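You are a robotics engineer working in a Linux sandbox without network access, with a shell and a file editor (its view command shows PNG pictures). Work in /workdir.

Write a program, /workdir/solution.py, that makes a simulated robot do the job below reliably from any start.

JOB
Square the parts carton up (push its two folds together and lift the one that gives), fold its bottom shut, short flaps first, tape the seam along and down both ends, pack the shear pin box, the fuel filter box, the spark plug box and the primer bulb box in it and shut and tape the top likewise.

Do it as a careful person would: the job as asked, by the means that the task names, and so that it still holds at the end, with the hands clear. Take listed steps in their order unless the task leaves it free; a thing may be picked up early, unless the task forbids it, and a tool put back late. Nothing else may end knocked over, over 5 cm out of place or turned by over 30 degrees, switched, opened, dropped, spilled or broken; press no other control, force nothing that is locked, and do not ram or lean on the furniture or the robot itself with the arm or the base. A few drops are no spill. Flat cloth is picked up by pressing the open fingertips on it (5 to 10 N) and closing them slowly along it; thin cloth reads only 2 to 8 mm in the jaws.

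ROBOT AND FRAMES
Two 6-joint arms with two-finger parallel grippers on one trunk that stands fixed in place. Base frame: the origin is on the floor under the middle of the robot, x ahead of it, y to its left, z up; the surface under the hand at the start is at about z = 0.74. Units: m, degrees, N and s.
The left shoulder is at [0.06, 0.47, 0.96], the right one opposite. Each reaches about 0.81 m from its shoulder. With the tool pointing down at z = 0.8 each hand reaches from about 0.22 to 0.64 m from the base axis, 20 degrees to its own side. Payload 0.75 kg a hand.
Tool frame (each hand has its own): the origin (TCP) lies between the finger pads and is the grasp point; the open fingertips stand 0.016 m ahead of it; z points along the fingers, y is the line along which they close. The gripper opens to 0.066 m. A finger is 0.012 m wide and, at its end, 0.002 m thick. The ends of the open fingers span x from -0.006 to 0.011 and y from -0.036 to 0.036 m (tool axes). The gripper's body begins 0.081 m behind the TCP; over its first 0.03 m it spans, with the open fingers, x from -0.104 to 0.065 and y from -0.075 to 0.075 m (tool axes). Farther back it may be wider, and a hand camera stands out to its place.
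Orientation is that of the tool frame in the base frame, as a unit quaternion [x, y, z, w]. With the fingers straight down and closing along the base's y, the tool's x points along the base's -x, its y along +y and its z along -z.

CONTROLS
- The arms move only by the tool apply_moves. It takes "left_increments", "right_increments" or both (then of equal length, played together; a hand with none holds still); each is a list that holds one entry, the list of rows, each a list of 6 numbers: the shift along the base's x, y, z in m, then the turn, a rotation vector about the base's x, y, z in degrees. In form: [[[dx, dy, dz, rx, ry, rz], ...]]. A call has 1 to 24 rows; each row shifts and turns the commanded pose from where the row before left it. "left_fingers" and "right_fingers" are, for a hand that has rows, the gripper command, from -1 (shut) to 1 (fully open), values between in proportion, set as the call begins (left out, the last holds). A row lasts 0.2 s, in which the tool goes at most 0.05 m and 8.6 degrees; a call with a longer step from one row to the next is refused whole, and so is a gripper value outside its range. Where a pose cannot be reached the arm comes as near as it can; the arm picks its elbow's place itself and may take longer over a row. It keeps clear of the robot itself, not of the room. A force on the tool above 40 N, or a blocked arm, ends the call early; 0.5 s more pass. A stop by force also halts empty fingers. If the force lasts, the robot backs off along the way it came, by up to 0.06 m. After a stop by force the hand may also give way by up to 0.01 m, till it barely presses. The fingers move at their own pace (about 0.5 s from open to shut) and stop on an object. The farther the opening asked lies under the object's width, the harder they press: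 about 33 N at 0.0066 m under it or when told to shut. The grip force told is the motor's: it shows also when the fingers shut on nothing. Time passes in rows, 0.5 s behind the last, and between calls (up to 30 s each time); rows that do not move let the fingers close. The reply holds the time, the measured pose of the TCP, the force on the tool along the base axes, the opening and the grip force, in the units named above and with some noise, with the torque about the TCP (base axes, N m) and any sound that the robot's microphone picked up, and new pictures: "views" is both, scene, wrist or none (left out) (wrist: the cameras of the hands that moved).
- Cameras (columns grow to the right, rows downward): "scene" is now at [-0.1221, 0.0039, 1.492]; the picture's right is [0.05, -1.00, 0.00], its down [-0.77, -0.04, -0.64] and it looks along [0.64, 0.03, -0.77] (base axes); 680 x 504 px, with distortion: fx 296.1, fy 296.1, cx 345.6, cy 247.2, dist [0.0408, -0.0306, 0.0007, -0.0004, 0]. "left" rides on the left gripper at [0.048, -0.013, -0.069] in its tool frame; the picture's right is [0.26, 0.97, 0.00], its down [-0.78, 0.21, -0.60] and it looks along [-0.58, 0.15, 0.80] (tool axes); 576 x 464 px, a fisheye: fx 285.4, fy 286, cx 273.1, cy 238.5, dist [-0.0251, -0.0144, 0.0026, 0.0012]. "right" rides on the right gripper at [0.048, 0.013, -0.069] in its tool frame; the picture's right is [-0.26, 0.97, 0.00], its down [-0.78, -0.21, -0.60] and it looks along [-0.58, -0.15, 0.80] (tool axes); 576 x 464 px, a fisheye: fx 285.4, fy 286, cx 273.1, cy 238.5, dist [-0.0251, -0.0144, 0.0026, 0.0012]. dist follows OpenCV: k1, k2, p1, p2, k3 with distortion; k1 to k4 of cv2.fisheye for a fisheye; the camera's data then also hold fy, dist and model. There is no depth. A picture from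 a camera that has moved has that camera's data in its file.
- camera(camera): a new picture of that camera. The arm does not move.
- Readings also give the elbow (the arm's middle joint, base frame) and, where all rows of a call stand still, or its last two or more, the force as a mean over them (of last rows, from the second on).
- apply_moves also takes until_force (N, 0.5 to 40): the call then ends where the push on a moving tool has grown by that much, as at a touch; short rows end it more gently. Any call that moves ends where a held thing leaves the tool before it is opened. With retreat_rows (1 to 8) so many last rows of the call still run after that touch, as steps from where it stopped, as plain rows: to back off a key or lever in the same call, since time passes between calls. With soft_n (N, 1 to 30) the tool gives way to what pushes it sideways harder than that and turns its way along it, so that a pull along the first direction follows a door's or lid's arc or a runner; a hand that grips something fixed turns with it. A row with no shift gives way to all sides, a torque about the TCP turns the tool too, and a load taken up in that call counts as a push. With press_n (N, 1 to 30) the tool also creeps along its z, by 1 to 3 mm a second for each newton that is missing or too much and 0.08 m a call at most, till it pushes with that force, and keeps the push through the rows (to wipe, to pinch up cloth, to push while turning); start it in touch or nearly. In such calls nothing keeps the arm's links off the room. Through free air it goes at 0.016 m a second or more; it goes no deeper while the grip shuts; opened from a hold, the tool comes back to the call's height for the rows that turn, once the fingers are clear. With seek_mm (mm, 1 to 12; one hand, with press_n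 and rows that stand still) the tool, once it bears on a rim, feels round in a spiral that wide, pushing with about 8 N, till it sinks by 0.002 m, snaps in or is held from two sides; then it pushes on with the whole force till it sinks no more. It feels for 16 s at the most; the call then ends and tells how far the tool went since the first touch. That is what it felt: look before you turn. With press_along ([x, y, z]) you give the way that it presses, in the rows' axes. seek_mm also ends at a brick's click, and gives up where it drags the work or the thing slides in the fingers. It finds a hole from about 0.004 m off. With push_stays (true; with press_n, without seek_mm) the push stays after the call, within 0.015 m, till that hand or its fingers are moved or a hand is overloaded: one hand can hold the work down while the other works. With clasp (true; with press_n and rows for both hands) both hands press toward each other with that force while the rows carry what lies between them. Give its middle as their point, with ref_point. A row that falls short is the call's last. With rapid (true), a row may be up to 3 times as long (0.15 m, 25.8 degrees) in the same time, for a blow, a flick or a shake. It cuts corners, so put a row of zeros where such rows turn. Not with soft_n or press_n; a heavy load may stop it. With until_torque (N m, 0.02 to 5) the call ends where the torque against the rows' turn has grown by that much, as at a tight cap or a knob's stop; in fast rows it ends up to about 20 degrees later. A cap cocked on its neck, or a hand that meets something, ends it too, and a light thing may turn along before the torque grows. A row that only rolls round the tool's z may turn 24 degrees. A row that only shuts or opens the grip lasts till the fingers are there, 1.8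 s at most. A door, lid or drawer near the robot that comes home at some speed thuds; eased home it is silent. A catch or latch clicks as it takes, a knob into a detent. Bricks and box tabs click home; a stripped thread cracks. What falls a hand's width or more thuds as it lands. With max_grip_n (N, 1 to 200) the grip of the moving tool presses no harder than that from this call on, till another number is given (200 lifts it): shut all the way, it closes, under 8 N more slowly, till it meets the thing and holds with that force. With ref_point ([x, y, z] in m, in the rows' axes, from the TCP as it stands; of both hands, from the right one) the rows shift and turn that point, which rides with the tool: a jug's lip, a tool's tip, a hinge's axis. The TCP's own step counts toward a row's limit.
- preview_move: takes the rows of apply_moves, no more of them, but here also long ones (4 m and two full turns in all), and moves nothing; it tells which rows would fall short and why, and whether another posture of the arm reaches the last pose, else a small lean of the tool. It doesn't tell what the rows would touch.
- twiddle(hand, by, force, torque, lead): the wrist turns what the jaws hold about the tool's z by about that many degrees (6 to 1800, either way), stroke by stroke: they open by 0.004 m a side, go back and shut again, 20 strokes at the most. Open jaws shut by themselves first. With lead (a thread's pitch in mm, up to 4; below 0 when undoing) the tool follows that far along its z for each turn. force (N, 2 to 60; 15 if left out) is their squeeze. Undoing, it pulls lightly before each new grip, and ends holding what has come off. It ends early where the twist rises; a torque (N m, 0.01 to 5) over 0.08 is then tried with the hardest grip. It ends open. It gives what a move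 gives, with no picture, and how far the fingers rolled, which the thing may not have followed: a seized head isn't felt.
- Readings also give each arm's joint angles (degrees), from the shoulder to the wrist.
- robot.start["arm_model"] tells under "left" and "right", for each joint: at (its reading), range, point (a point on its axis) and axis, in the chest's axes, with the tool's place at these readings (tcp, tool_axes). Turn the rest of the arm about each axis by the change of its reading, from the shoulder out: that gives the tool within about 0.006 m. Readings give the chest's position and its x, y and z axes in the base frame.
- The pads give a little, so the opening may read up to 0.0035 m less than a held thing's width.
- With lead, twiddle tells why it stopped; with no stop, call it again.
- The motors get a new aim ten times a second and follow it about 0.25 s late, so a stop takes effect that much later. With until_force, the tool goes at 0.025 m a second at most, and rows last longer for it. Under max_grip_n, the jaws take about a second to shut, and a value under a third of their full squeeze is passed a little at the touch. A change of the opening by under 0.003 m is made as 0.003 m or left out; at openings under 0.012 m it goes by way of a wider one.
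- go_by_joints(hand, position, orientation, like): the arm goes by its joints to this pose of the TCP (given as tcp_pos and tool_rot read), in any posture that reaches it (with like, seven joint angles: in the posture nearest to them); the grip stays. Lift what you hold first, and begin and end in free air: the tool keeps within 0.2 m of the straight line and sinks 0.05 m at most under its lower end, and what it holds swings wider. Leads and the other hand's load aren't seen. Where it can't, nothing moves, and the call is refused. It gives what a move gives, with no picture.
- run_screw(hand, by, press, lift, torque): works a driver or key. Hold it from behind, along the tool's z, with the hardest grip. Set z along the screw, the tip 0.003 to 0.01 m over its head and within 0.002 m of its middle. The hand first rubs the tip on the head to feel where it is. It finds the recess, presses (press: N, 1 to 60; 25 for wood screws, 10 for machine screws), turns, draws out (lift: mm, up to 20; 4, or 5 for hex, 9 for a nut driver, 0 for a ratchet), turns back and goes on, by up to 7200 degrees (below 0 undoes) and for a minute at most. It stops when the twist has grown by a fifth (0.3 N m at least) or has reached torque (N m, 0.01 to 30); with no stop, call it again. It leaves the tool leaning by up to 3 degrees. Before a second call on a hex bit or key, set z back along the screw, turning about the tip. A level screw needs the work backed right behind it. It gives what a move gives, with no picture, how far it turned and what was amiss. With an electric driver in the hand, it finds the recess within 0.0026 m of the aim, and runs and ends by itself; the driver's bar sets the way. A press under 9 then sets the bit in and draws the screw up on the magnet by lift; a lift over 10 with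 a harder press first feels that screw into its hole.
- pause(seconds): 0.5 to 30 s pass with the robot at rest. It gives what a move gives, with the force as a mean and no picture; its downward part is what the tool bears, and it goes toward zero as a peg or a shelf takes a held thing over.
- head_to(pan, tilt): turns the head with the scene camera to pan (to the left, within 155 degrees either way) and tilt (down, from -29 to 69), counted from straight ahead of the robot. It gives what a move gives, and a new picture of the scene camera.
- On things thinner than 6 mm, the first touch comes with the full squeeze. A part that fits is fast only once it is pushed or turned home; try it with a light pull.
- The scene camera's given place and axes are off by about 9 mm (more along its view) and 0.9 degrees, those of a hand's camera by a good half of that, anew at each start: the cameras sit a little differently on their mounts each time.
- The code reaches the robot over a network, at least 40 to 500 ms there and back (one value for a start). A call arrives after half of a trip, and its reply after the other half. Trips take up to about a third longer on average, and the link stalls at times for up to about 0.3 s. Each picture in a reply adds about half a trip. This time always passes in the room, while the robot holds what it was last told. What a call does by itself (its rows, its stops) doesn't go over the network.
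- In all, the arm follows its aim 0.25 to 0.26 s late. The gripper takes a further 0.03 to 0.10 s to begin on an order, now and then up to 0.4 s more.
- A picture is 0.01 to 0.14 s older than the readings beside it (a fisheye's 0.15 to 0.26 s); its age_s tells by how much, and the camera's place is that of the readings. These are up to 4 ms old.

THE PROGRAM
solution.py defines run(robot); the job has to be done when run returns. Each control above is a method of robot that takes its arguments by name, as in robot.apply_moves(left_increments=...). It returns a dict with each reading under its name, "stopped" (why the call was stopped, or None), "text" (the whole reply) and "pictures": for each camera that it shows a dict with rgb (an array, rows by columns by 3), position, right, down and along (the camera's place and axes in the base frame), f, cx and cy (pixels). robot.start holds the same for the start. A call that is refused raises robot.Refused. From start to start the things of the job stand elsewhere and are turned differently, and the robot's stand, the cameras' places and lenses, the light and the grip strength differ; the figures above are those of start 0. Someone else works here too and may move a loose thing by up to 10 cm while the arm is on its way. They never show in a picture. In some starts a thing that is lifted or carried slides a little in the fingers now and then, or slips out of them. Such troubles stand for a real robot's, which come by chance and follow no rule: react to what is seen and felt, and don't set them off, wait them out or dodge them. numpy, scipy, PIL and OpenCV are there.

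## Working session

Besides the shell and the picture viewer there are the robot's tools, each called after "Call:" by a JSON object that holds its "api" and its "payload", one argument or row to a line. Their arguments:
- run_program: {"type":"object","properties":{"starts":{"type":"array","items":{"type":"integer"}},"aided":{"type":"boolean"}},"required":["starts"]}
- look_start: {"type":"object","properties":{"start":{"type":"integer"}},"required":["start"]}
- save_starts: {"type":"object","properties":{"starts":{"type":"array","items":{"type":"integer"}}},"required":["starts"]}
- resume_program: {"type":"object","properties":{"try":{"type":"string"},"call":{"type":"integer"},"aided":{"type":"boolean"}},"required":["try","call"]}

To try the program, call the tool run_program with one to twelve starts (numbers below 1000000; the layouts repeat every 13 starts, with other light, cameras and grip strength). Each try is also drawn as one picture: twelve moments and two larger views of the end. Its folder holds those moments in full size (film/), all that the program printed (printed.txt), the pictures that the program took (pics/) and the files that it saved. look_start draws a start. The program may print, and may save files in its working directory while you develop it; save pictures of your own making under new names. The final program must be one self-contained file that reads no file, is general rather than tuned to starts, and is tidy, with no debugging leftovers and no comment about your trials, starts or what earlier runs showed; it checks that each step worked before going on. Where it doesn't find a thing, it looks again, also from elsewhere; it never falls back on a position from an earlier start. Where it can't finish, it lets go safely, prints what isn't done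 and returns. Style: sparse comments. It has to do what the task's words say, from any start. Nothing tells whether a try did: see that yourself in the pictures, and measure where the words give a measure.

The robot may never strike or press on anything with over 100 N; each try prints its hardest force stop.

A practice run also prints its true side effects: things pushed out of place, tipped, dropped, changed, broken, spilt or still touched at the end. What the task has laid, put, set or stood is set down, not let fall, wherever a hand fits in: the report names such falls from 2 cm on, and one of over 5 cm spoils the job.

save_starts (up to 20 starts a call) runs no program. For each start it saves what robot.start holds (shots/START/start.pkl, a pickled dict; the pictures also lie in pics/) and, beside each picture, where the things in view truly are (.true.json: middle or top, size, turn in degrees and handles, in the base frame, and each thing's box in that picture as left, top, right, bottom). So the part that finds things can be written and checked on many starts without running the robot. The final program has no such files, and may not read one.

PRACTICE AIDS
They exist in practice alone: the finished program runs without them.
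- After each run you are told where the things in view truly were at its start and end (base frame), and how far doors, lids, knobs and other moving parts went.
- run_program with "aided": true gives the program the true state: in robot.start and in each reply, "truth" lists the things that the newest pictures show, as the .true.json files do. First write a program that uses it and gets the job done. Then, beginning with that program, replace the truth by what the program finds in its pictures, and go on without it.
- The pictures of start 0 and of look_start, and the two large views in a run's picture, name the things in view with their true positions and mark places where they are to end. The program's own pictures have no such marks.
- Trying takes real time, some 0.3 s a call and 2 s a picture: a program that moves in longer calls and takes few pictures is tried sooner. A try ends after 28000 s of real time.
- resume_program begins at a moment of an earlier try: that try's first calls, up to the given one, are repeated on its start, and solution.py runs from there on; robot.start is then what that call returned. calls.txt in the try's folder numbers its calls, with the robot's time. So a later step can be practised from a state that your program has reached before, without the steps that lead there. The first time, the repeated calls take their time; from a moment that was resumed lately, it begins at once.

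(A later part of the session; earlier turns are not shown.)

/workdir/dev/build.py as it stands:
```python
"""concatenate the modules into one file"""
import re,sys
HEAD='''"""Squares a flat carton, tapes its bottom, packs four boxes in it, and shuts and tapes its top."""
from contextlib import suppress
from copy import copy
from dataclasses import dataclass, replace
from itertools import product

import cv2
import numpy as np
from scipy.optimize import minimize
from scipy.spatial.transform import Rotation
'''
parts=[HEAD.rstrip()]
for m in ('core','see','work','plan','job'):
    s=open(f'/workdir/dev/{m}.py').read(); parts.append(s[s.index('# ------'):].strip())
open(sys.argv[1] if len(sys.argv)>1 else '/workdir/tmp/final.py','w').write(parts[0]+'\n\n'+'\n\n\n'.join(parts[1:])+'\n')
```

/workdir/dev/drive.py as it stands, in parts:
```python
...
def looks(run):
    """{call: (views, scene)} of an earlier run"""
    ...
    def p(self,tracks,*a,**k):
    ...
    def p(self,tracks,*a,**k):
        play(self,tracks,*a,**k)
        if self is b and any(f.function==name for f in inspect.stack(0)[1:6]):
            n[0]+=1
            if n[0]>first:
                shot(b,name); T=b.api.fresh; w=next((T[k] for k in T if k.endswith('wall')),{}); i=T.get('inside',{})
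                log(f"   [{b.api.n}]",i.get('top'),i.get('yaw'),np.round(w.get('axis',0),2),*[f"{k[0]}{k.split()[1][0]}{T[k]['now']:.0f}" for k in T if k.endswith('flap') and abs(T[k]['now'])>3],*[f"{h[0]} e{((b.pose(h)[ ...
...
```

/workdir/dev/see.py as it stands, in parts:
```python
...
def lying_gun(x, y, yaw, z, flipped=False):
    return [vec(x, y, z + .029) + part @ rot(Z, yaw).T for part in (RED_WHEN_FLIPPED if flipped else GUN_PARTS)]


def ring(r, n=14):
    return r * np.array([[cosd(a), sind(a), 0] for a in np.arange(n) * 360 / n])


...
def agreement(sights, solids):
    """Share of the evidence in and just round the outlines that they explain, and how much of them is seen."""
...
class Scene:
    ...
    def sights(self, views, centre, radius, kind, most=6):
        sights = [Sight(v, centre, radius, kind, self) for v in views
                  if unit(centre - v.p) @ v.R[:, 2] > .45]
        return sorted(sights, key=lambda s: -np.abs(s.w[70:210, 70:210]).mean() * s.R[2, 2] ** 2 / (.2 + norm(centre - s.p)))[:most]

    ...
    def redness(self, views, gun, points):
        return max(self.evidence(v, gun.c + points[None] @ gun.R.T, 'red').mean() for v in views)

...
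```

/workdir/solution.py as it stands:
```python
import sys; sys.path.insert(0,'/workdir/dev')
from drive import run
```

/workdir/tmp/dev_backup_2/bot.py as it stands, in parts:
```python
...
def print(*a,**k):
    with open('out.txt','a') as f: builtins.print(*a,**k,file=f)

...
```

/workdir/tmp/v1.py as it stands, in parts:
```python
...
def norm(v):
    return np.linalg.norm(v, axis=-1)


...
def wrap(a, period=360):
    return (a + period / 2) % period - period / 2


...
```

View /workdir/runs/098_start1001/film.png

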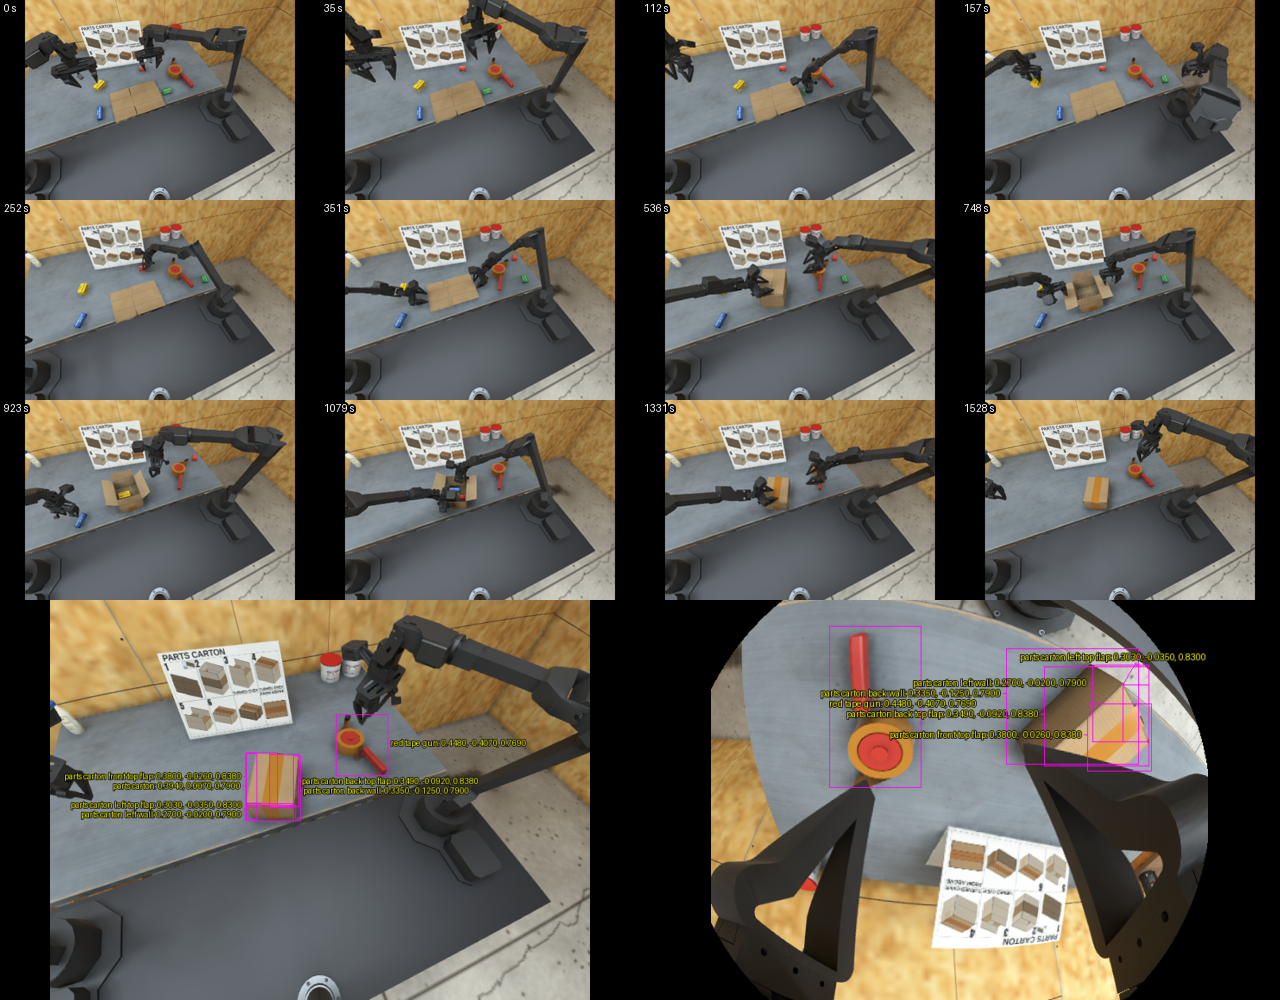

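```bash
cd /workdir; ls runs/098_start1001/pics | wc -l; ls runs/098_start1001/pics | tail -12; cat dev/unfold.py; cat mos.py
```

```text
238
832_right.json
832_right.png
836_right.json
836_right.png
840_right.json
840_right.png
844_right.json
844_right.png
848_right.json
848_right.png
857_right.json
857_right.png
from dbg import *
from see import *
def unfold(views,c,px=.001):
    """lid and end walls, unfolded; best view per face"""
    a,m,_=c.R.T; top=c.top+.003*Z; w=np.arange(-.085,.085,px); out=[]
    for n,origin,d,L in ((-a,top-.104*a-.11*Z,Z,.11),(Z,top-.104*a,a,.208),(a,top+.104*a,-Z,.11)):
        P=origin+np.arange(0,L,px)[None,:,None]*d-w[:,None,None]*m; mid=P.mean((0,1))
        v=max(views,key=lambda v:unit(v.p-mid)@n*(unit(mid-v.p)@v.R[:,2]>.6))
        out.append(cv2.remap(v.rgb,v.project(P).astype(np.float32),None,cv2.INTER_LINEAR)); out[-1][:,0]=(0,255,0)
    return np.hstack(out)
def walls(b):
    c=b.see_carton(); a,m,_=c.R.T; views=[]
    views=b.watch(c.c)+b.face(c.top-.104*a-.03*Z,-a)+b.face(c.top+.104*a-.03*Z,a)
    pickle.dump((views,c),open(f'walls{b.api.n}.pkl','wb'))
    from PIL import Image
    Image.fromarray(np.vstack([cv2.resize(unfold(views,c),(1284,510))[100:410],cv2.resize(np.hstack([v.rgb for v in views[1:]]),(1284,345))])).save(f'walls{b.api.n}.png')
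import sys
from PIL import Image, ImageDraw
# usage: mos.py ncols scale file[:l,t,r,b] ...
import os; os.path.exists('/workdir/tmp/m.png') and os.remove('/workdir/tmp/m.png')
nc=int(sys.argv[1]); sc=float(sys.argv[2]); ims=[]
for a in sys.argv[3:]:
    f,*c=a.split(':'); f=sorted(__import__('glob').glob(f))[-1]; m=Image.open(f).convert('RGB')
    if c: m=m.crop(tuple(map(int,c[0].split(','))))
    m=m.resize((int(m.width*sc),int(m.height*sc)),Image.LANCZOS)
    ImageDraw.Draw(m).text((2,2),f.split('/')[-1][:-4],fill=(255,255,0))
    ims.append(m)
w=max(m.width for m in ims);h=max(m.height for m in ims)
W=Image.new('RGB',(w*nc,h*((len(ims)+nc-1)//nc)))
for i,m in enumerate(ims): W.paste(m,(w*(i%nc),h*(i//nc)))
W.save('/workdir/tmp/m.png'); print(W.size)
```

```bash
cd /workdir; sed -n '815,870p' runs/098_start1001/calls.txt | cut -c1-170; cat runs/098_start1001/pics/857_right.json | head -c 700; python3 dev/build.py /workdir/solution.py; cp solution.py tmp/v2.py; wc -l solution.py; python3 -c "import solution"
```

```text
{"position": [0.2295, -0.4836, 1.0457], "right": [-0.0862, 0.996, 0.0265], "down": [0.6395, 0.035, 0.768], "along": [0.764, 0.0832, -0.6398], "f": 285.4, "cx": 273.1, "cy": 238.5, "fy": 286.0, "dist": [-0.0251, -0.0144, 0.0026, 0.0012], "model": "fisheye", "age_s": 0.197}2237 solution.py
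```

```bash
cd /workdir; wc runs/098_start1001/calls.txt; tail -c 2500 runs/098_start1001/calls.txt; ls runs/098_start1001/pics/*.png | xargs -n1 basename | tr '\n' ' '
```

```text
  797  3188 18126 runs/098_start1001/calls.txt
ves
694 1310.3 s apply_moves
695 1312.5 s apply_moves
696 1317.3 s apply_moves
697 1321.7 s apply_moves
698 1326.0 s apply_moves
699 1327.8 s apply_moves
700 1331.0 s apply_moves
701 1333.6 s apply_moves
702 1334.7 s pause
703 1334.8 s camera
704 1336.3 s apply_moves
705 1340.0 s apply_moves
706 1341.2 s pause
707 1341.2 s camera
708 1347.0 s apply_moves
709 1348.7 s apply_moves
710 1349.8 s pause
711 1349.9 s camera
712 1351.4 s apply_moves
713 1352.8 s apply_moves
714 1354.2 s apply_moves
715 1356.1 s apply_moves
716 1357.7 s apply_moves
717 1363.1 s apply_moves
718 1365.2 s apply_moves
719 1367.3 s apply_moves
720 1368.5 s apply_moves
721 1371.5 s apply_moves
722 1373.3 s apply_moves
723 1374.7 s apply_moves
724 1376.2 s apply_moves
725 1377.6 s apply_moves
726 1379.2 s apply_moves
727 1380.4 s apply_moves
728 1381.6 s apply_moves
729 1383.0 s apply_moves
730 1384.2 s apply_moves
731 1385.8 s apply_moves
732 1387.8 s apply_moves
733 1389.2 s apply_moves
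734 1391.2 s apply_moves
735 1392.8 s apply_moves
736 1394.0 s apply_moves
737 1395.7 s apply_moves
738 1397.5 s apply_moves
739 1398.7 s apply_moves
740 1404.1 s apply_moves
741 1407.1 s apply_moves
742 1410.1 s apply_moves
743 1415.5 s apply_moves
744 1419.2 s apply_moves
745 1422.6 s apply_moves
746 1423.8 s apply_moves
747 1425.0 s apply_moves
748 1426.2 s apply_moves
749 1427.6 s apply_moves
750 1429.0 s apply_moves
751 1430.4 s apply_moves
752 1431.6 s apply_moves
753 1432.8 s apply_moves
754 1434.8 s apply_moves
755 1437.1 s apply_moves
756 1438.7 s apply_moves
757 1440.5 s apply_moves
758 1445.9 s apply_moves
759 1446.9 s apply_moves
760 1452.3 s apply_moves
761 1454.7 s apply_moves
762 1456.9 s apply_moves
763 1462.4 s apply_moves
764 1464.4 s apply_moves
765 1465.6 s apply_moves
766 1467.2 s apply_moves
767 1468.6 s apply_moves
768 1471.6 s apply_moves
769 1476.4 s apply_moves
770 1477.5 s pause
771 1477.7 s camera
772 1477.8 s camera
773 1482.5 s apply_moves
774 1483.6 s pause
775 1483.7 s camera
776 1489.5 s apply_moves
777 1493.3 s apply_moves
778 1494.4 s pause
779 1494.5 s camera
780 1500.0 s apply_moves
781 1502.2 s apply_moves
782 1503.4 s pause
783 1503.5 s camera
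784 1506.5 s apply_moves
785 1508.1 s apply_moves
786 1509.2 s pause
787 1509.3 s camera
788 1510.8 s apply_moves
789 1512.6 s apply_moves
790 1514.3 s apply_moves
791 1518.1 s apply_moves
792 1519.7 s apply_moves
793 1521.1 s apply_moves
794 1523.8 s apply_moves
795 1524.9 s pause
796 1525.0 s camera
797 1527.6 s apply_moves
000_left.png 000_right.png 000_scene.png 007_left.png 008_right.png 012_left.png 013_right.png 017_left.png 018_right.png 022_left.png 023_right.png 028_left.png 029_right.png 033_left.png 034_right.png 039_left.png 040_right.png 044_left.png 045_right.png 049_left.png 050_right.png 054_left.png 055_right.png 059_right.png 064_right.png 076_right.png 084_right.png 088_left.png 093_left.png 107_left.png 118_left.png 122_left.png 128_left.png 144_left.png 152_left.png 155_right.png 160_right.png 172_right.png 183_right.png 186_right.png 191_right.png 201_right.png 204_left.png 205_right.png 216_left.png 217_right.png 221_left.png 222_right.png 245_left.png 246_right.png 264_left.png 265_right.png 279_left.png 280_right.png 297_left.png 298_right.png 313_left.png 314_right.png 332_right.png 336_right.png 340_right.png 406_left.png 407_right.png 410_right.png 414_right.png 428_left.png 429_right.png 440_left.png 441_right.png 445_right.png 449_right.png 466_right.png 476_right.png 479_left.png 480_right.png 483_left.png 488_left.png 499_left.png 502_left.png 503_right.png 506_left.png 510_left.png 526_left.png 536_left.png 539_left.png 540_right.png 543_left.png 548_left.png 559_left.png 566_left.png 569_left.png 570_right.png 573_right.png 578_right.png 593_right.png 603_right.png 606_left.png 607_right.png 625_left.png 626_right.png 649_left.png 650_right.png 666_right.png 671_right.png 675_right.png 738_left.png 739_right.png 742_right.png 746_right.png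 762_right.png 766_right.png 770_right.png 831_left.png 832_right.png 836_right.png 840_right.png 844_right.png 848_right.png 857_right.png 
```

Call:
{"api": "run_program", "payload": {
  "starts": [1007,1008,1009,1010,1011]
}}

```text
start 1007: the program ran to its end; ended at 444 s after 271 calls; force stops 0; side effects: none; picture: runs/101_start1007/film.png
truly, at the start (base frame, m): parts carton middle [0.427, 0.18, 0.742], turned -54.0 degrees; shear pin box middle [0.59, -0.153, 0.752], turned 38.0 degrees; parts carton inside top [0.393, 0.155, 0.813], turned -54.0 degrees; fuel filter box middle [0.319, 0.352, 0.758], turned 62.0 degrees; spark plug box middle [0.252, 0.276, 0.753], turned -26.0 degrees; primer bulb box middle [0.637, -0.067, 0.756], turned 137.0 degrees; parts carton back bottom flap middle [0.44, 0.017, 0.751], turned to 0.0 degrees (shut 90.0, open 0.0); leaflet middle [0.611, 0.35, 0.873], turned -58.0 degrees; parts carton front bottom flap middle [0.359, 0.131, 0.742], turned to 0.0 degrees (shut 90.0, open 0.0); parts carton left top flap middle [0.474, 0.251, 0.748], turned to 0.0 degrees (shut 90.0, open 0.0); parts carton back wall middle [0.508, 0.066, 0.751], turned to 178.0 degrees (shut 90.0, open 0.0); parts carton left bottom flap middle [0.344, 0.158, 0.748], turned to 0.0 degrees (shut 90.0, open 0.0); parts carton left wall middle [0.409, 0.204, 0.748], turned to 2.0 degrees (shut 90.0, open 0.0); parts carton front top flap middle [0.495, 0.229, 0.742], turned to 0.0 degrees (shut 90.0, open 0.0); parts carton back top flap middle [0.577, 0.115, 0.751], turned to 0.0 degrees (shut 90.0, open 0.0)
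truly, at the end (base frame, m): shear pin box middle [0.303, 0.534, 0.752], turned 15.0 degrees; parts carton inside top [0.393, 0.154, 0.813], turned -54.0 degrees; fuel filter box middle [0.319, 0.352, 0.758], turned 62.0 degrees; spark plug box middle [0.286, 0.647, 0.753], turned 38.0 degrees; primer bulb box middle [0.222, 0.709, 0.756], turned -125.0 degrees; red tape gun middle [0.798, -0.178, 0.769], turned 52.0 degrees; parts carton right bottom flap middle [0.463, -0.006, 0.744], turned to 0.0 degrees (shut 90.0, open 0.0)
truly, parts that move: parts carton back bottom flap turns from 90 (shut) to 0 (open) degrees: 0 at the start, 0 to 0.4 on the way, 0.4 at the end; parts carton front bottom flap turns from 90 (shut) to 0 (open) degrees: 0 at the start, 0 to 0 on the way, -0 at the end; parts carton left top flap turns from 90 (shut) to 0 (open) degrees: 0 at the start, 0 to 0 on the way, 0 at the end; parts carton back wall turns from 90 (shut) to 0 (open) degrees: 178 at the start, 178 to 178 on the way, 178 at the end; parts carton left bottom flap turns from 90 (shut) to 0 (open) degrees: 0 at the start, 0 to 0 on the way, 0 at the end; parts carton left wall turns from 90 (shut) to 0 (open) degrees: 2 at the start, 2 to 2 on the way, 2 at the end; parts carton front top flap turns from 90 (shut) to 0 (open) degrees: 0 at the start, 0 to 0 on the way, -0 at the end; parts carton back top flap turns from 90 (shut) to 0 (open) degrees: 0 at the start, 0 to 0 on the way, 0 at the end
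not yet: it does not come out right
not yet: it does not come out right
not yet: the tape gun has been moved
not yet: the tape gun has been moved
not yet: the tape gun has been moved
not yet: the tape gun has been moved
not yet: the tape gun has been moved
not yet: the tape gun has been moved
stopped while laying the tape gun ready: the tape gun has been moved
not done: laying the tape gun ready; drawing the flat carton up; squaring the carton; standing the carton up; making the carton stay square; folding the short bottom flaps; turning the carton for taping; shutting and taping the bottom; turning the carton over; spreading the top flaps; packing the shear pin box; packing the fuel filter box; packing the spark plug box; packing the primer bulb box; moving the carton for taping; folding the short top flaps; shutting and taping the top; putting the tape gun back; taking the hands away

start 1008: the program ran to its end; ended at 1413 s after 691 calls; force stops 0; side effects: none; picture: runs/101_start1008/film.png
truly, at the start (base frame, m): shear pin box middle [0.32, -0.238, 0.752], turned -73.0 degrees; parts carton inside top [0.382, 0.046, 0.813], turned -94.0 degrees; fuel filter box middle [0.513, 0.203, 0.758], turned -161.0 degrees; spark plug box middle [0.297, 0.22, 0.753], turned 156.0 degrees; primer bulb box middle [0.553, -0.209, 0.756], turned -28.0 degrees; parts carton left bottom flap middle [0.346, 0.079, 0.748], turned to 0.0 degrees (shut 90.0, open 0.0); parts carton left wall middle [0.425, 0.074, 0.748], turned to 2.0 degrees (shut 90.0, open 0.0); parts carton front bottom flap middle [0.34, 0.049, 0.742], turned to 0.0 degrees (shut 90.0, open 0.0); parts carton left top flap middle [0.505, 0.069, 0.748], turned to 0.0 degrees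 (shut 90.0, open 0.0); parts carton back bottom flap middle [0.331, -0.091, 0.751], turned to 0.0 degrees (shut 90.0, open 0.0); parts carton front top flap middle [0.507, 0.039, 0.742], turned to 0.0 degrees (shut 90.0, open 0.0); parts carton back wall middle [0.415, -0.096, 0.751], turned to 178.0 degrees (shut 90.0, open 0.0); parts carton back top flap middle [0.498, -0.101, 0.751], turned to 0.0 degrees (shut 90.0, open 0.0); leaflet middle [0.766, 0.135, 0.873], turned -105.0 degrees
truly, at the end (base frame, m): parts carton middle [0.412, 0.001, 0.79], turned -22.0 degrees; parts carton back top flap middle [0.366, -0.096, 0.838], turned to 90.4 degrees (shut 90.0, open 0.0); parts carton back wall middle [0.352, -0.129, 0.79], turned to 87.7 degrees (shut 90.0, open 0.0); parts carton right top flap middle [0.444, -0.088, 0.83], turned to 96.6 degrees (shut 90.0, open 0.0); red tape gun middle [0.49, -0.43, 0.769], turned 21.0 degrees; parts carton left top flap middle [0.32, -0.04, 0.83], turned to 96.0 degrees (shut 90.0, open 0.0); parts carton front top flap middle [0.399, -0.032, 0.838], turned to 90.5 degrees (shut 90.0, open 0.0); parts carton right wall middle [0.476, -0.103, 0.79], turned to 92.3 degrees (shut 90.0, open 0.0); parts carton left wall middle [0.288, -0.025, 0.79], turned to 92.3 degrees (shut 90.0, open 0.0)
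truly, parts that move: parts carton left bottom flap turns from 90 (shut) to 0 (open) degrees: 0 at the start, 0 to 158.7 on the way, 89.7 at the end; parts carton left wall turns from 90 (shut) to 0 (open) degrees: 2 at the start, 2 to 135 on the way, 92.3 at the end; parts carton front bottom flap turns from 90 (shut) to 0 (open) degrees: 0 at the start, -0.3 to 90.5 on the way, 90 at the end; parts carton left top flap turns from 90 (shut) to 0 (open) degrees: 0 at the start, -1.4 to 161.1 on the way, 96 at the end; parts carton back bottom flap turns from 90 (shut) to 0 (open) degrees: 0 at the start, -16.3 to 90.5 on the way, 90 at the end; parts carton front top flap turns from 90 (shut) to 0 (open) degrees: 0 at the start, -95.3 to 90.5 on the way, 90.5 at the end; parts carton back wall turns from 90 (shut) to 0 (open) degrees: 178 at the start, 45 to 178 on the way, 87.7 at the end; parts carton back top flap turns from 90 (shut) to 0 (open) degrees: 0 at the start, -99 to 90.6 on the way, 90.4 at the end
the carton is packed, shut and taped

start 1009: the program ran to its end; ended at 1300 s after 645 calls; force stops 0; side effects: none; picture: runs/101_start1009/film.png
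truly, at the start (base frame, m): shear pin box middle [0.278, -0.225, 0.752], turned 59.0 degrees; parts carton inside top [0.377, 0.071, 0.813], turned -98.0 degrees; fuel filter box middle [0.526, 0.239, 0.758], turned 111.0 degrees; spark plug box middle [0.383, 0.275, 0.753], turned 143.0 degrees; primer bulb box middle [0.419, -0.246, 0.756], turned 133.0 degrees; parts carton left bottom flap middle [0.343, 0.107, 0.748], turned to 0.0 degrees (shut 90.0, open 0.0); parts carton left wall middle [0.423, 0.095, 0.748], turned to 2.0 degrees (shut 90.0, open 0.0); parts carton front bottom flap middle [0.335, 0.077, 0.742], turned to 0.0 degrees (shut 90.0, open 0.0); parts carton back bottom flap middle [0.315, -0.061, 0.751], turned to 0.0 degrees (shut 90.0, open 0.0); parts carton left top flap middle [0.502, 0.083, 0.748], turned to 0.0 degrees (shut 90.0, open 0.0); parts carton back wall middle [0.398, -0.073, 0.751], turned to 178.0 degrees (shut 90.0, open 0.0); parts carton front top flap middle [0.501, 0.053, 0.742], turned to 0.0 degrees (shut 90.0, open 0.0); parts carton back top flap middle [0.481, -0.086, 0.751], turned to 0.0 degrees (shut 90.0, open 0.0)
truly, at the end (base frame, m): parts carton middle [0.401, 0.006, 0.79], turned -21.0 degrees; parts carton back top flap middle [0.358, -0.093, 0.838], turned to 90.5 degrees (shut 90.0, open 0.0); parts carton back wall middle [0.345, -0.126, 0.79], turned to 88.1 degrees (shut 90.0, open 0.0); parts carton right top flap middle [0.435, -0.083, 0.83], turned to 96.4 degrees (shut 90.0, open 0.0); parts carton left top flap middle [0.311, -0.037, 0.83], turned to 96.5 degrees (shut 90.0, open 0.0); parts carton front top flap middle [0.388, -0.027, 0.838], turned to 90.6 degrees (shut 90.0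, open 0.0); parts carton right wall middle [0.468, -0.097, 0.79], turned to 91.9 degrees (shut 90.0, open 0.0); red tape gun middle [0.54, -0.417, 0.769], turned 0.0 degrees; parts carton left wall middle [0.278, -0.023, 0.79], turned to 91.9 degrees (shut 90.0, open 0.0)
truly, parts that move: parts carton left bottom flap turns from 90 (shut) to 0 (open) degrees: 0 at the start, 0 to 160.3 on the way, 89.7 at the end; parts carton left wall turns from 90 (shut) to 0 (open) degrees: 2 at the start, 2 to 135 on the way, 91.9 at the end; parts carton front bottom flap turns from 90 (shut) to 0 (open) degrees: 0 at the start, 0 to 90.5 on the way, 90 at the end; parts carton back bottom flap turns from 90 (shut) to 0 (open) degrees: 0 at the start, -13.4 to 90.6 on the way, 90 at the end; parts carton left top flap turns from 90 (shut) to 0 (open) degrees: 0 at the start, -1.4 to 161.4 on the way, 96.5 at the end; parts carton back wall turns from 90 (shut) to 0 (open) degrees: 178 at the start, 45 to 178 on the way, 88.1 at the end; parts carton front top flap turns from 90 (shut) to 0 (open) degrees: 0 at the start, -100 to 90.6 on the way, 90.6 at the end; parts carton back top flap turns from 90 (shut) to 0 (open) degrees: 0 at the start, -96.9 to 90.6 on the way, 90.5 at the end
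the carton is packed, shut and taped

start 1010: the program ran to its end; ended at 1473 s after 649 calls; force stops 0; side effects: none; picture: runs/101_start1010/film.png
truly, at the start (base frame, m): parts carton middle [0.353, 0.027, 0.742], turned -90.0 degrees; shear pin box middle [0.427, -0.303, 0.752], turned 16.0 degrees; parts carton inside top [0.311, 0.027, 0.813], turned -90.0 degrees; fuel filter box middle [0.4, 0.253, 0.758], turned 55.0 degrees; spark plug box middle [0.258, 0.228, 0.753], turned -7.0 degrees; primer bulb box middle [0.287, -0.301, 0.756], turned 102.0 degrees; parts carton back wall middle [0.352, -0.113, 0.751], turned to 178.0 degrees (shut 90.0, open 0.0); parts carton back bottom flap middle [0.268, -0.112, 0.751], turned to 0.0 degrees (shut 90.0, open 0.0); parts carton back top flap middle [0.436, -0.113, 0.751], turned to 0.0 degrees (shut 90.0, open 0.0); parts carton left wall middle [0.353, 0.057, 0.748], turned to 2.0 degrees (shut 90.0, open 0.0); parts carton left top flap middle [0.433, 0.057, 0.748], turned to 0.0 degrees (shut 90.0, open 0.0); parts carton left bottom flap middle [0.273, 0.058, 0.748], turned to 0.0 degrees (shut 90.0, open 0.0); parts carton front bottom flap middle [0.269, 0.028, 0.742], turned to 0.0 degrees (shut 90.0, open 0.0); parts carton front top flap middle [0.436, 0.027, 0.742], turned to 0.0 degrees (shut 90.0, open 0.0); leaflet middle [0.644, 0.036, 0.873], turned -103.0 degrees; red tape gun middle [0.494, -0.417, 0.769], turned 2.0 degrees
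truly, at the end (base frame, m): parts carton middle [0.393, 0.042, 0.79], turned -22.0 degrees; parts carton back top flap middle [0.353, -0.058, 0.838], turned to 90.8 degrees (shut 90.0, open 0.0); parts carton back wall middle [0.34, -0.091, 0.79], turned to 90.1 degrees (shut 90.0, open 0.0); red tape gun middle [0.499, -0.412, 0.769], turned 2.0 degrees; parts carton front top flap middle [0.38, 0.009, 0.837], turned to 90.9 degrees (shut 90.0, open 0.0); parts carton left top flap middle [0.305, 0.0, 0.829], turned to 98.6 degrees (shut 90.0, open 0.0); parts carton left wall middle [0.272, 0.014, 0.79], turned to 89.9 degrees (shut 90.0, open 0.0)
truly, parts that move: parts carton back wall turns from 90 (shut) to 0 (open) degrees: 178 at the start, 45 to 178 on the way, 90.1 at the end; parts carton back bottom flap turns from 90 (shut) to 0 (open) degrees: 0 at the start, -7.6 to 90.8 on the way, 90 at the end; parts carton back top flap turns from 90 (shut) to 0 (open) degrees: 0 at the start, -95.1 to 90.9 on the way, 90.8 at the end; parts carton left wall turns from 90 (shut) to 0 (open) degrees: 2 at the start, 2 to 135 on the way, 89.9 at the end; parts carton left top flap turns from 90 (shut) to 0 (open) degrees: 0 at the start, -1.4 to 161.9 on the way, 98.6 at the end; parts carton left bottom flap turns from 90 (shut) to 0 (open) degrees: 0 at the start, 0 to 161.3 on the way, 89.7 at the end; parts carton front bottom flap turns from 90 (shut) to 0 (open) degrees: 0 at the start, -0.8 to 90.8 on the way, 90 at the end; parts carton front top flap turns from 90 (shut) to 0 (open) degrees: 0 at the start, -98.9 to 90.9 on the way, 90.9 at the end
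the carton is packed, shut and taped

start 1011: the program ran to its end; ended at 1411 s after 721 calls; force stops 0; side effects: none; picture: runs/101_start1011/film.png
truly, at the start (base frame, m): shear pin box middle [0.28, -0.276, 0.752], turned 86.0 degrees; parts carton inside top [0.376, -0.007, 0.813], turned -75.0 degrees; fuel filter box middle [0.325, 0.296, 0.758], turned -4.0 degrees; spark plug box middle [0.41, 0.152, 0.753], turned -177.0 degrees; primer bulb box middle [0.489, -0.284, 0.756], turned 35.0 degrees; parts carton left bottom flap middle [0.332, 0.012, 0.748], turned to 0.0 degrees (shut 90.0, open 0.0); parts carton left wall middle [0.409, 0.033, 0.748], turned to 2.0 degrees (shut 90.0, open 0.0); parts carton back bottom flap middle [0.372, -0.153, 0.751], turned to 0.0 degrees (shut 90.0, open 0.0); parts carton front bottom flap middle [0.336, -0.018, 0.742], turned to 0.0 degrees (shut 90.0, open 0.0); parts carton left top flap middle [0.486, 0.053, 0.748], turned to 0.0 degrees (shut 90.0, open 0.0); parts carton back wall middle [0.453, -0.132, 0.751], turned to 178.0 degrees (shut 90.0, open 0.0); parts carton front top flap middle [0.498, 0.025, 0.742], turned to 0.0 degrees (shut 90.0, open 0.0); parts carton back top flap middle [0.534, -0.11, 0.751], turned to 0.0 degrees (shut 90.0, open 0.0); leaflet middle [0.717, -0.089, 0.873], turned -79.0 degrees; red tape gun middle [0.395, -0.469, 0.769], turned 27.0 degrees
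truly, at the end (base frame, m): parts carton middle [0.407, 0.003, 0.79], turned -21.0 degrees; parts carton back top flap middle [0.367, -0.097, 0.838], turned to 90.7 degrees (shut 90.0, open 0.0); red tape gun middle [0.398, -0.47, 0.769], turned 26.0 degrees; parts carton back wall middle [0.354, -0.131, 0.79], turned to 89.5 degrees (shut 90.0, open 0.0); parts carton left top flap middle [0.318, -0.04, 0.83], turned to 96.7 degrees (shut 90.0, open 0.0); parts carton front top flap middle [0.394, -0.03, 0.838], turned to 90.7 degrees (shut 90.0, open 0.0); parts carton left wall middle [0.286, -0.027, 0.79], turned to 90.5 degrees (shut 90.0, open 0.0)
truly, parts that move: parts carton left bottom flap turns from 90 (shut) to 0 (open) degrees: 0 at the start, 0 to 159.8 on the way, 89.7 at the end; parts carton left wall turns from 90 (shut) to 0 (open) degrees: 2 at the start, 2 to 135 on the way, 90.5 at the end; parts carton back bottom flap turns from 90 (shut) to 0 (open) degrees: 0 at the start, -7.8 to 90.7 on the way, 90 at the end; parts carton front bottom flap turns from 90 (shut) to 0 (open) degrees: 0 at the start, -0.4 to 90.6 on the way, 90 at the end; parts carton left top flap turns from 90 (shut) to 0 (open) degrees: 0 at the start, -1.6 to 161.8 on the way, 96.7 at the end; parts carton back wall turns from 90 (shut) to 0 (open) degrees: 178 at the start, 45 to 178 on the way, 89.5 at the end; parts carton front top flap turns from 90 (shut) to 0 (open) degrees: 0 at the start, -97.9 to 90.7 on the way, 90.7 at the end; parts carton back top flap turns from 90 (shut) to 0 (open) degrees: 0 at the start, -98.3 to 90.8 on the way, 90.7 at the end
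not yet: the tape does not take
the carton is packed, shut and taped
```

```bash
cd /workdir; ls runs/101_start1007/pics/*.png | xargs -n1 basename | tail -18 | tr '\n' ' '; python3 mos.py 3 0.85 $(ls runs/101_start1007/pics/*.png | tail -6)
```

```text
190_left.png 191_right.png 195_left.png 210_left.png 220_left.png 223_right.png 227_right.png 236_right.png 240_right.png 249_right.png 253_right.png 262_right.png 266_right.png 274_right.png 279_right.png 287_right.png 291_right.png 300_right.png (1467, 788)
```

View /workdir/tmp/m.png

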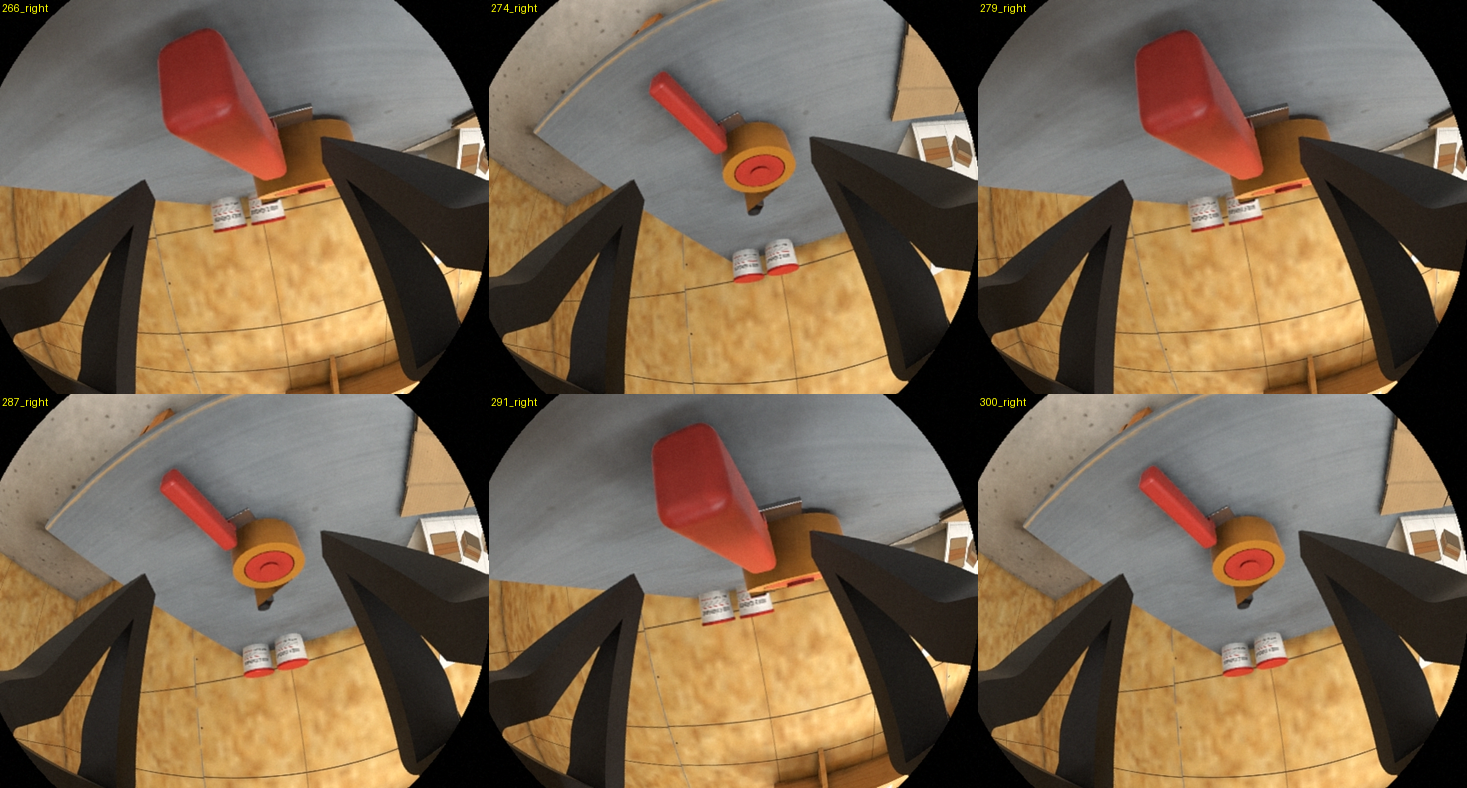

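```bash
cd /workdir/dev; cat > x9.py <<'EOF'
from drive import *
def one(run):
    L=looks(run); o=[]
    for n,(vs,sc) in L.items():
        if n>46 and len(vs)==1 and vs[0].hand=='right' and vs[0].rgb is not None and sc.gun is not None:
            g=sc.gun; fl=getattr(g,'flipped',False)
            if norm(vs[0].p-g.c-g.R@HANDLE)>.17: continue
            s=sc.sights(vs,vec(*g.c[:2],sc.z+.03),.24,'red' if fl else 'gun')
            t=fit(s,lambda *t:lying_gun(*t,sc.z,fl),[(*g.c[:2],g.yaw)],(.01,.01,4)); a=agreement(s,lying_gun(*t,sc.z,fl))
            k=Gun(vec(*t[:2],sc.z+.029),rot(Z,t[2]),g.half)
            o.append(f"{n}{'F'*fl}:q{a[0]:.2f} s{a[1]:.2f} hub{sc.redness(vs,k,ROLL+ring(.018)+.024*Z):.1f} d{norm(k.c-g.c)*1e3:.0f}/{wrap(k.yaw-g.yaw):.0f}")
    return run,' | '.join(o)
if __name__=='__main__':
    from multiprocessing import Pool
    runs=[p.split('/')[-2] for p in sorted(glob.glob('../runs/09[1-9]_*/looks.pkl')+glob.glob('../runs/100_*/looks.pkl'))]
    with Pool(2) as P:
        for r in P.imap(one,runs): print(*r)
EOF
PYTHONPATH=.:$PYTHONPATH python3 x9.py 2>&1 | tail -30
```

```text
091_start3 177:q0.94 s0.94 hub1.0 d2/0
091_start5 177:q0.93 s0.92 hub1.0 d3/1 | 325:q0.94 s0.90 hub1.0 d2/-0 | 428:q0.00 s0.00 hub0.0 d5/0 | 619:q0.95 s0.89 hub1.0 d1/1 | 697:q0.92 s0.95 hub1.0 d2/-1
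091_start6 193:q0.93 s0.84 hub-0.2 d2/-0 | 208:q0.93 s0.95 hub1.0 d2/0
091_start9 161:q0.95 s0.91 hub1.0 d1/-0 | 300:q0.95 s0.90 hub1.0 d3/1 | 587:q0.95 s0.90 hub1.0 d3/0 | 661:q0.91 s0.93 hub1.0 d4/0
092_start10 138:q0.95 s0.89 hub1.0 d2/1 | 280:q0.95 s0.88 hub1.0 d1/-0 | 575:q0.95 s0.89 hub1.0 d2/0 | 651:q0.90 s0.96 hub1.0 d2/-1
092_start3 177:q0.94 s0.94 hub1.0 d2/1 | 356:q0.94 s0.89 hub1.0 d2/0 | 658:q0.00 s0.00 hub0.0 d3/0 | 686:q0.00 s0.00 hub0.0 d3/0 | 744:q0.00 s0.00 hub0.0 d3/0 | 802:q0.00 s0.00 hub0.0 d3/0
092_start6 198:q0.95 s0.84 hub0.1 d2/-0 | 213:q0.93 s0.94 hub1.0 d4/0
092_start7 161:q0.96 s0.88 hub1.0 d2/0 | 297:q0.92 s0.87 hub1.0 d1/0 | 399:q0.93 s0.87 hub1.0 d2/0 | 687:q0.92 s0.88 hub1.0 d1/0 | 762:q0.91 s0.91 hub1.0 d0/-0
093_start6 
094_start6 
095_start7 
096_start11 186:q0.95 s0.92 hub1.0 d2/-0 | 319:q0.93 s0.92 hub1.0 d2/-0 | 608:q0.93 s0.91 hub1.0 d1/-0 | 685:q0.91 s0.94 hub1.0 d1/0
096_start12 163:q0.93 s0.92 hub1.0 d1/0 | 308:q0.96 s0.90 hub1.0 d3/0 | 608:q0.95 s0.89 hub1.0 d3/0 | 684:q0.91 s0.95 hub1.0 d3/-0
096_start16 
096_start6 195:q0.95 s0.80 hub-0.2 d2/-0 | 208:q0.93 s0.94 hub1.0 d2/1 | 359:q0.86 s0.81 hub1.0 d2/-0 | 456:q0.91 s0.85 hub1.0 d2/-0 | 475:q0.94 s0.80 hub1.0 d1/-2 | 490:q0.91 s0.83 hub1.0 d1/0 | 573:q0.91 s0.85 hub1.0 d1/0 | 897:q0.88 s0.85 hub1.0 d2/-0 | 960:q0.00 s0.00 hub0.0 d2/0 | 972:q0.93 s0.68 hub1.0 d3/-0 | 987:q0.92 s0.89 hub0.9 d2/-0
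097_start13 158:q0.95 s0.91 hub1.0 d1/1 | 298:q0.96 s0.89 hub1.0 d2/0 | 591:q0.95 s0.88 hub1.0 d0/-0 | 666:q0.92 s0.93 hub1.0 d3/-0
097_start16 194:q0.94 s0.96 hub1.0 d1/1 | 368:q0.94 s0.91 hub1.0 d2/0 | 661:q0.92 s0.93 hub1.0 d1/0 | 726:q0.00 s0.00 hub0.0 d3/0 | 738:q0.94 s0.89 hub1.0 d3/-1
097_start17 157:q0.96 s0.90 hub1.0 d2/0 | 298:q0.96 s0.90 hub1.0 d3/-0 | 376:q0.96 s0.88 hub1.0 d4/0 | 397:q0.96 s0.89 hub1.0 d4/0 | 606:q0.96 s0.23 hub0.3 d7/-3 | 696:q0.96 s0.89 hub1.0 d5/0 | 776:q0.91 s0.93 hub1.0 d3/0
097_start21 170:q0.91 s0.94 hub1.0 d0/0 | 321:q0.95 s0.89 hub1.0 d3/0 | 620:q0.96 s0.89 hub1.0 d2/0 | 700:q0.90 s0.96 hub1.0 d3/-0
099_start1003 52:q0.96 s0.91 hub1.0 d2/1 | 67F:q0.87 s0.92 hub1.0 d6/-0 | 85F:q0.88 s0.86 hub-1.0 d3/-3 | 103F:q0.86 s0.92 hub1.0 d6/0 | 120F:q0.86 s0.87 hub-1.0 d6/-2 | 137F:q0.86 s0.94 hub1.0 d5/0
100_start19 52:q0.95 s0.83 hub-0.3 d1/0 | 64:q0.93 s0.84 hub-0.2 d1/-0 | 77:q0.94 s0.94 hub1.0 d3/1 | 94:q0.90 s0.63 hub1.0 d7/1 | 118F:q0.83 s0.90 hub-1.0 d2/-4 | 135:q0.90 s0.72 hub1.0 d3/-0 | 154:q0.93 s0.61 hub1.0 d3/1 | 169:q0.92 s0.90 hub-0.1 d1/-0
100_start22 52:q0.92 s0.93 hub1.0 d1/0 | 67:q0.92 s0.92 hub1.0 d2/0 | 88F:q0.89 s0.82 hub-1.0 d3/-3 | 108:q0.91 s0.94 hub1.0 d3/-0
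100_start27 52:q0.96 s0.88 hub1.0 d1/1 | 66:q0.92 s0.95 hub1.0 d4/0 | 90F:q0.89 s0.82 hub-1.0 d5/-2 | 111:q0.93 s0.92 hub1.0 d1/0
```

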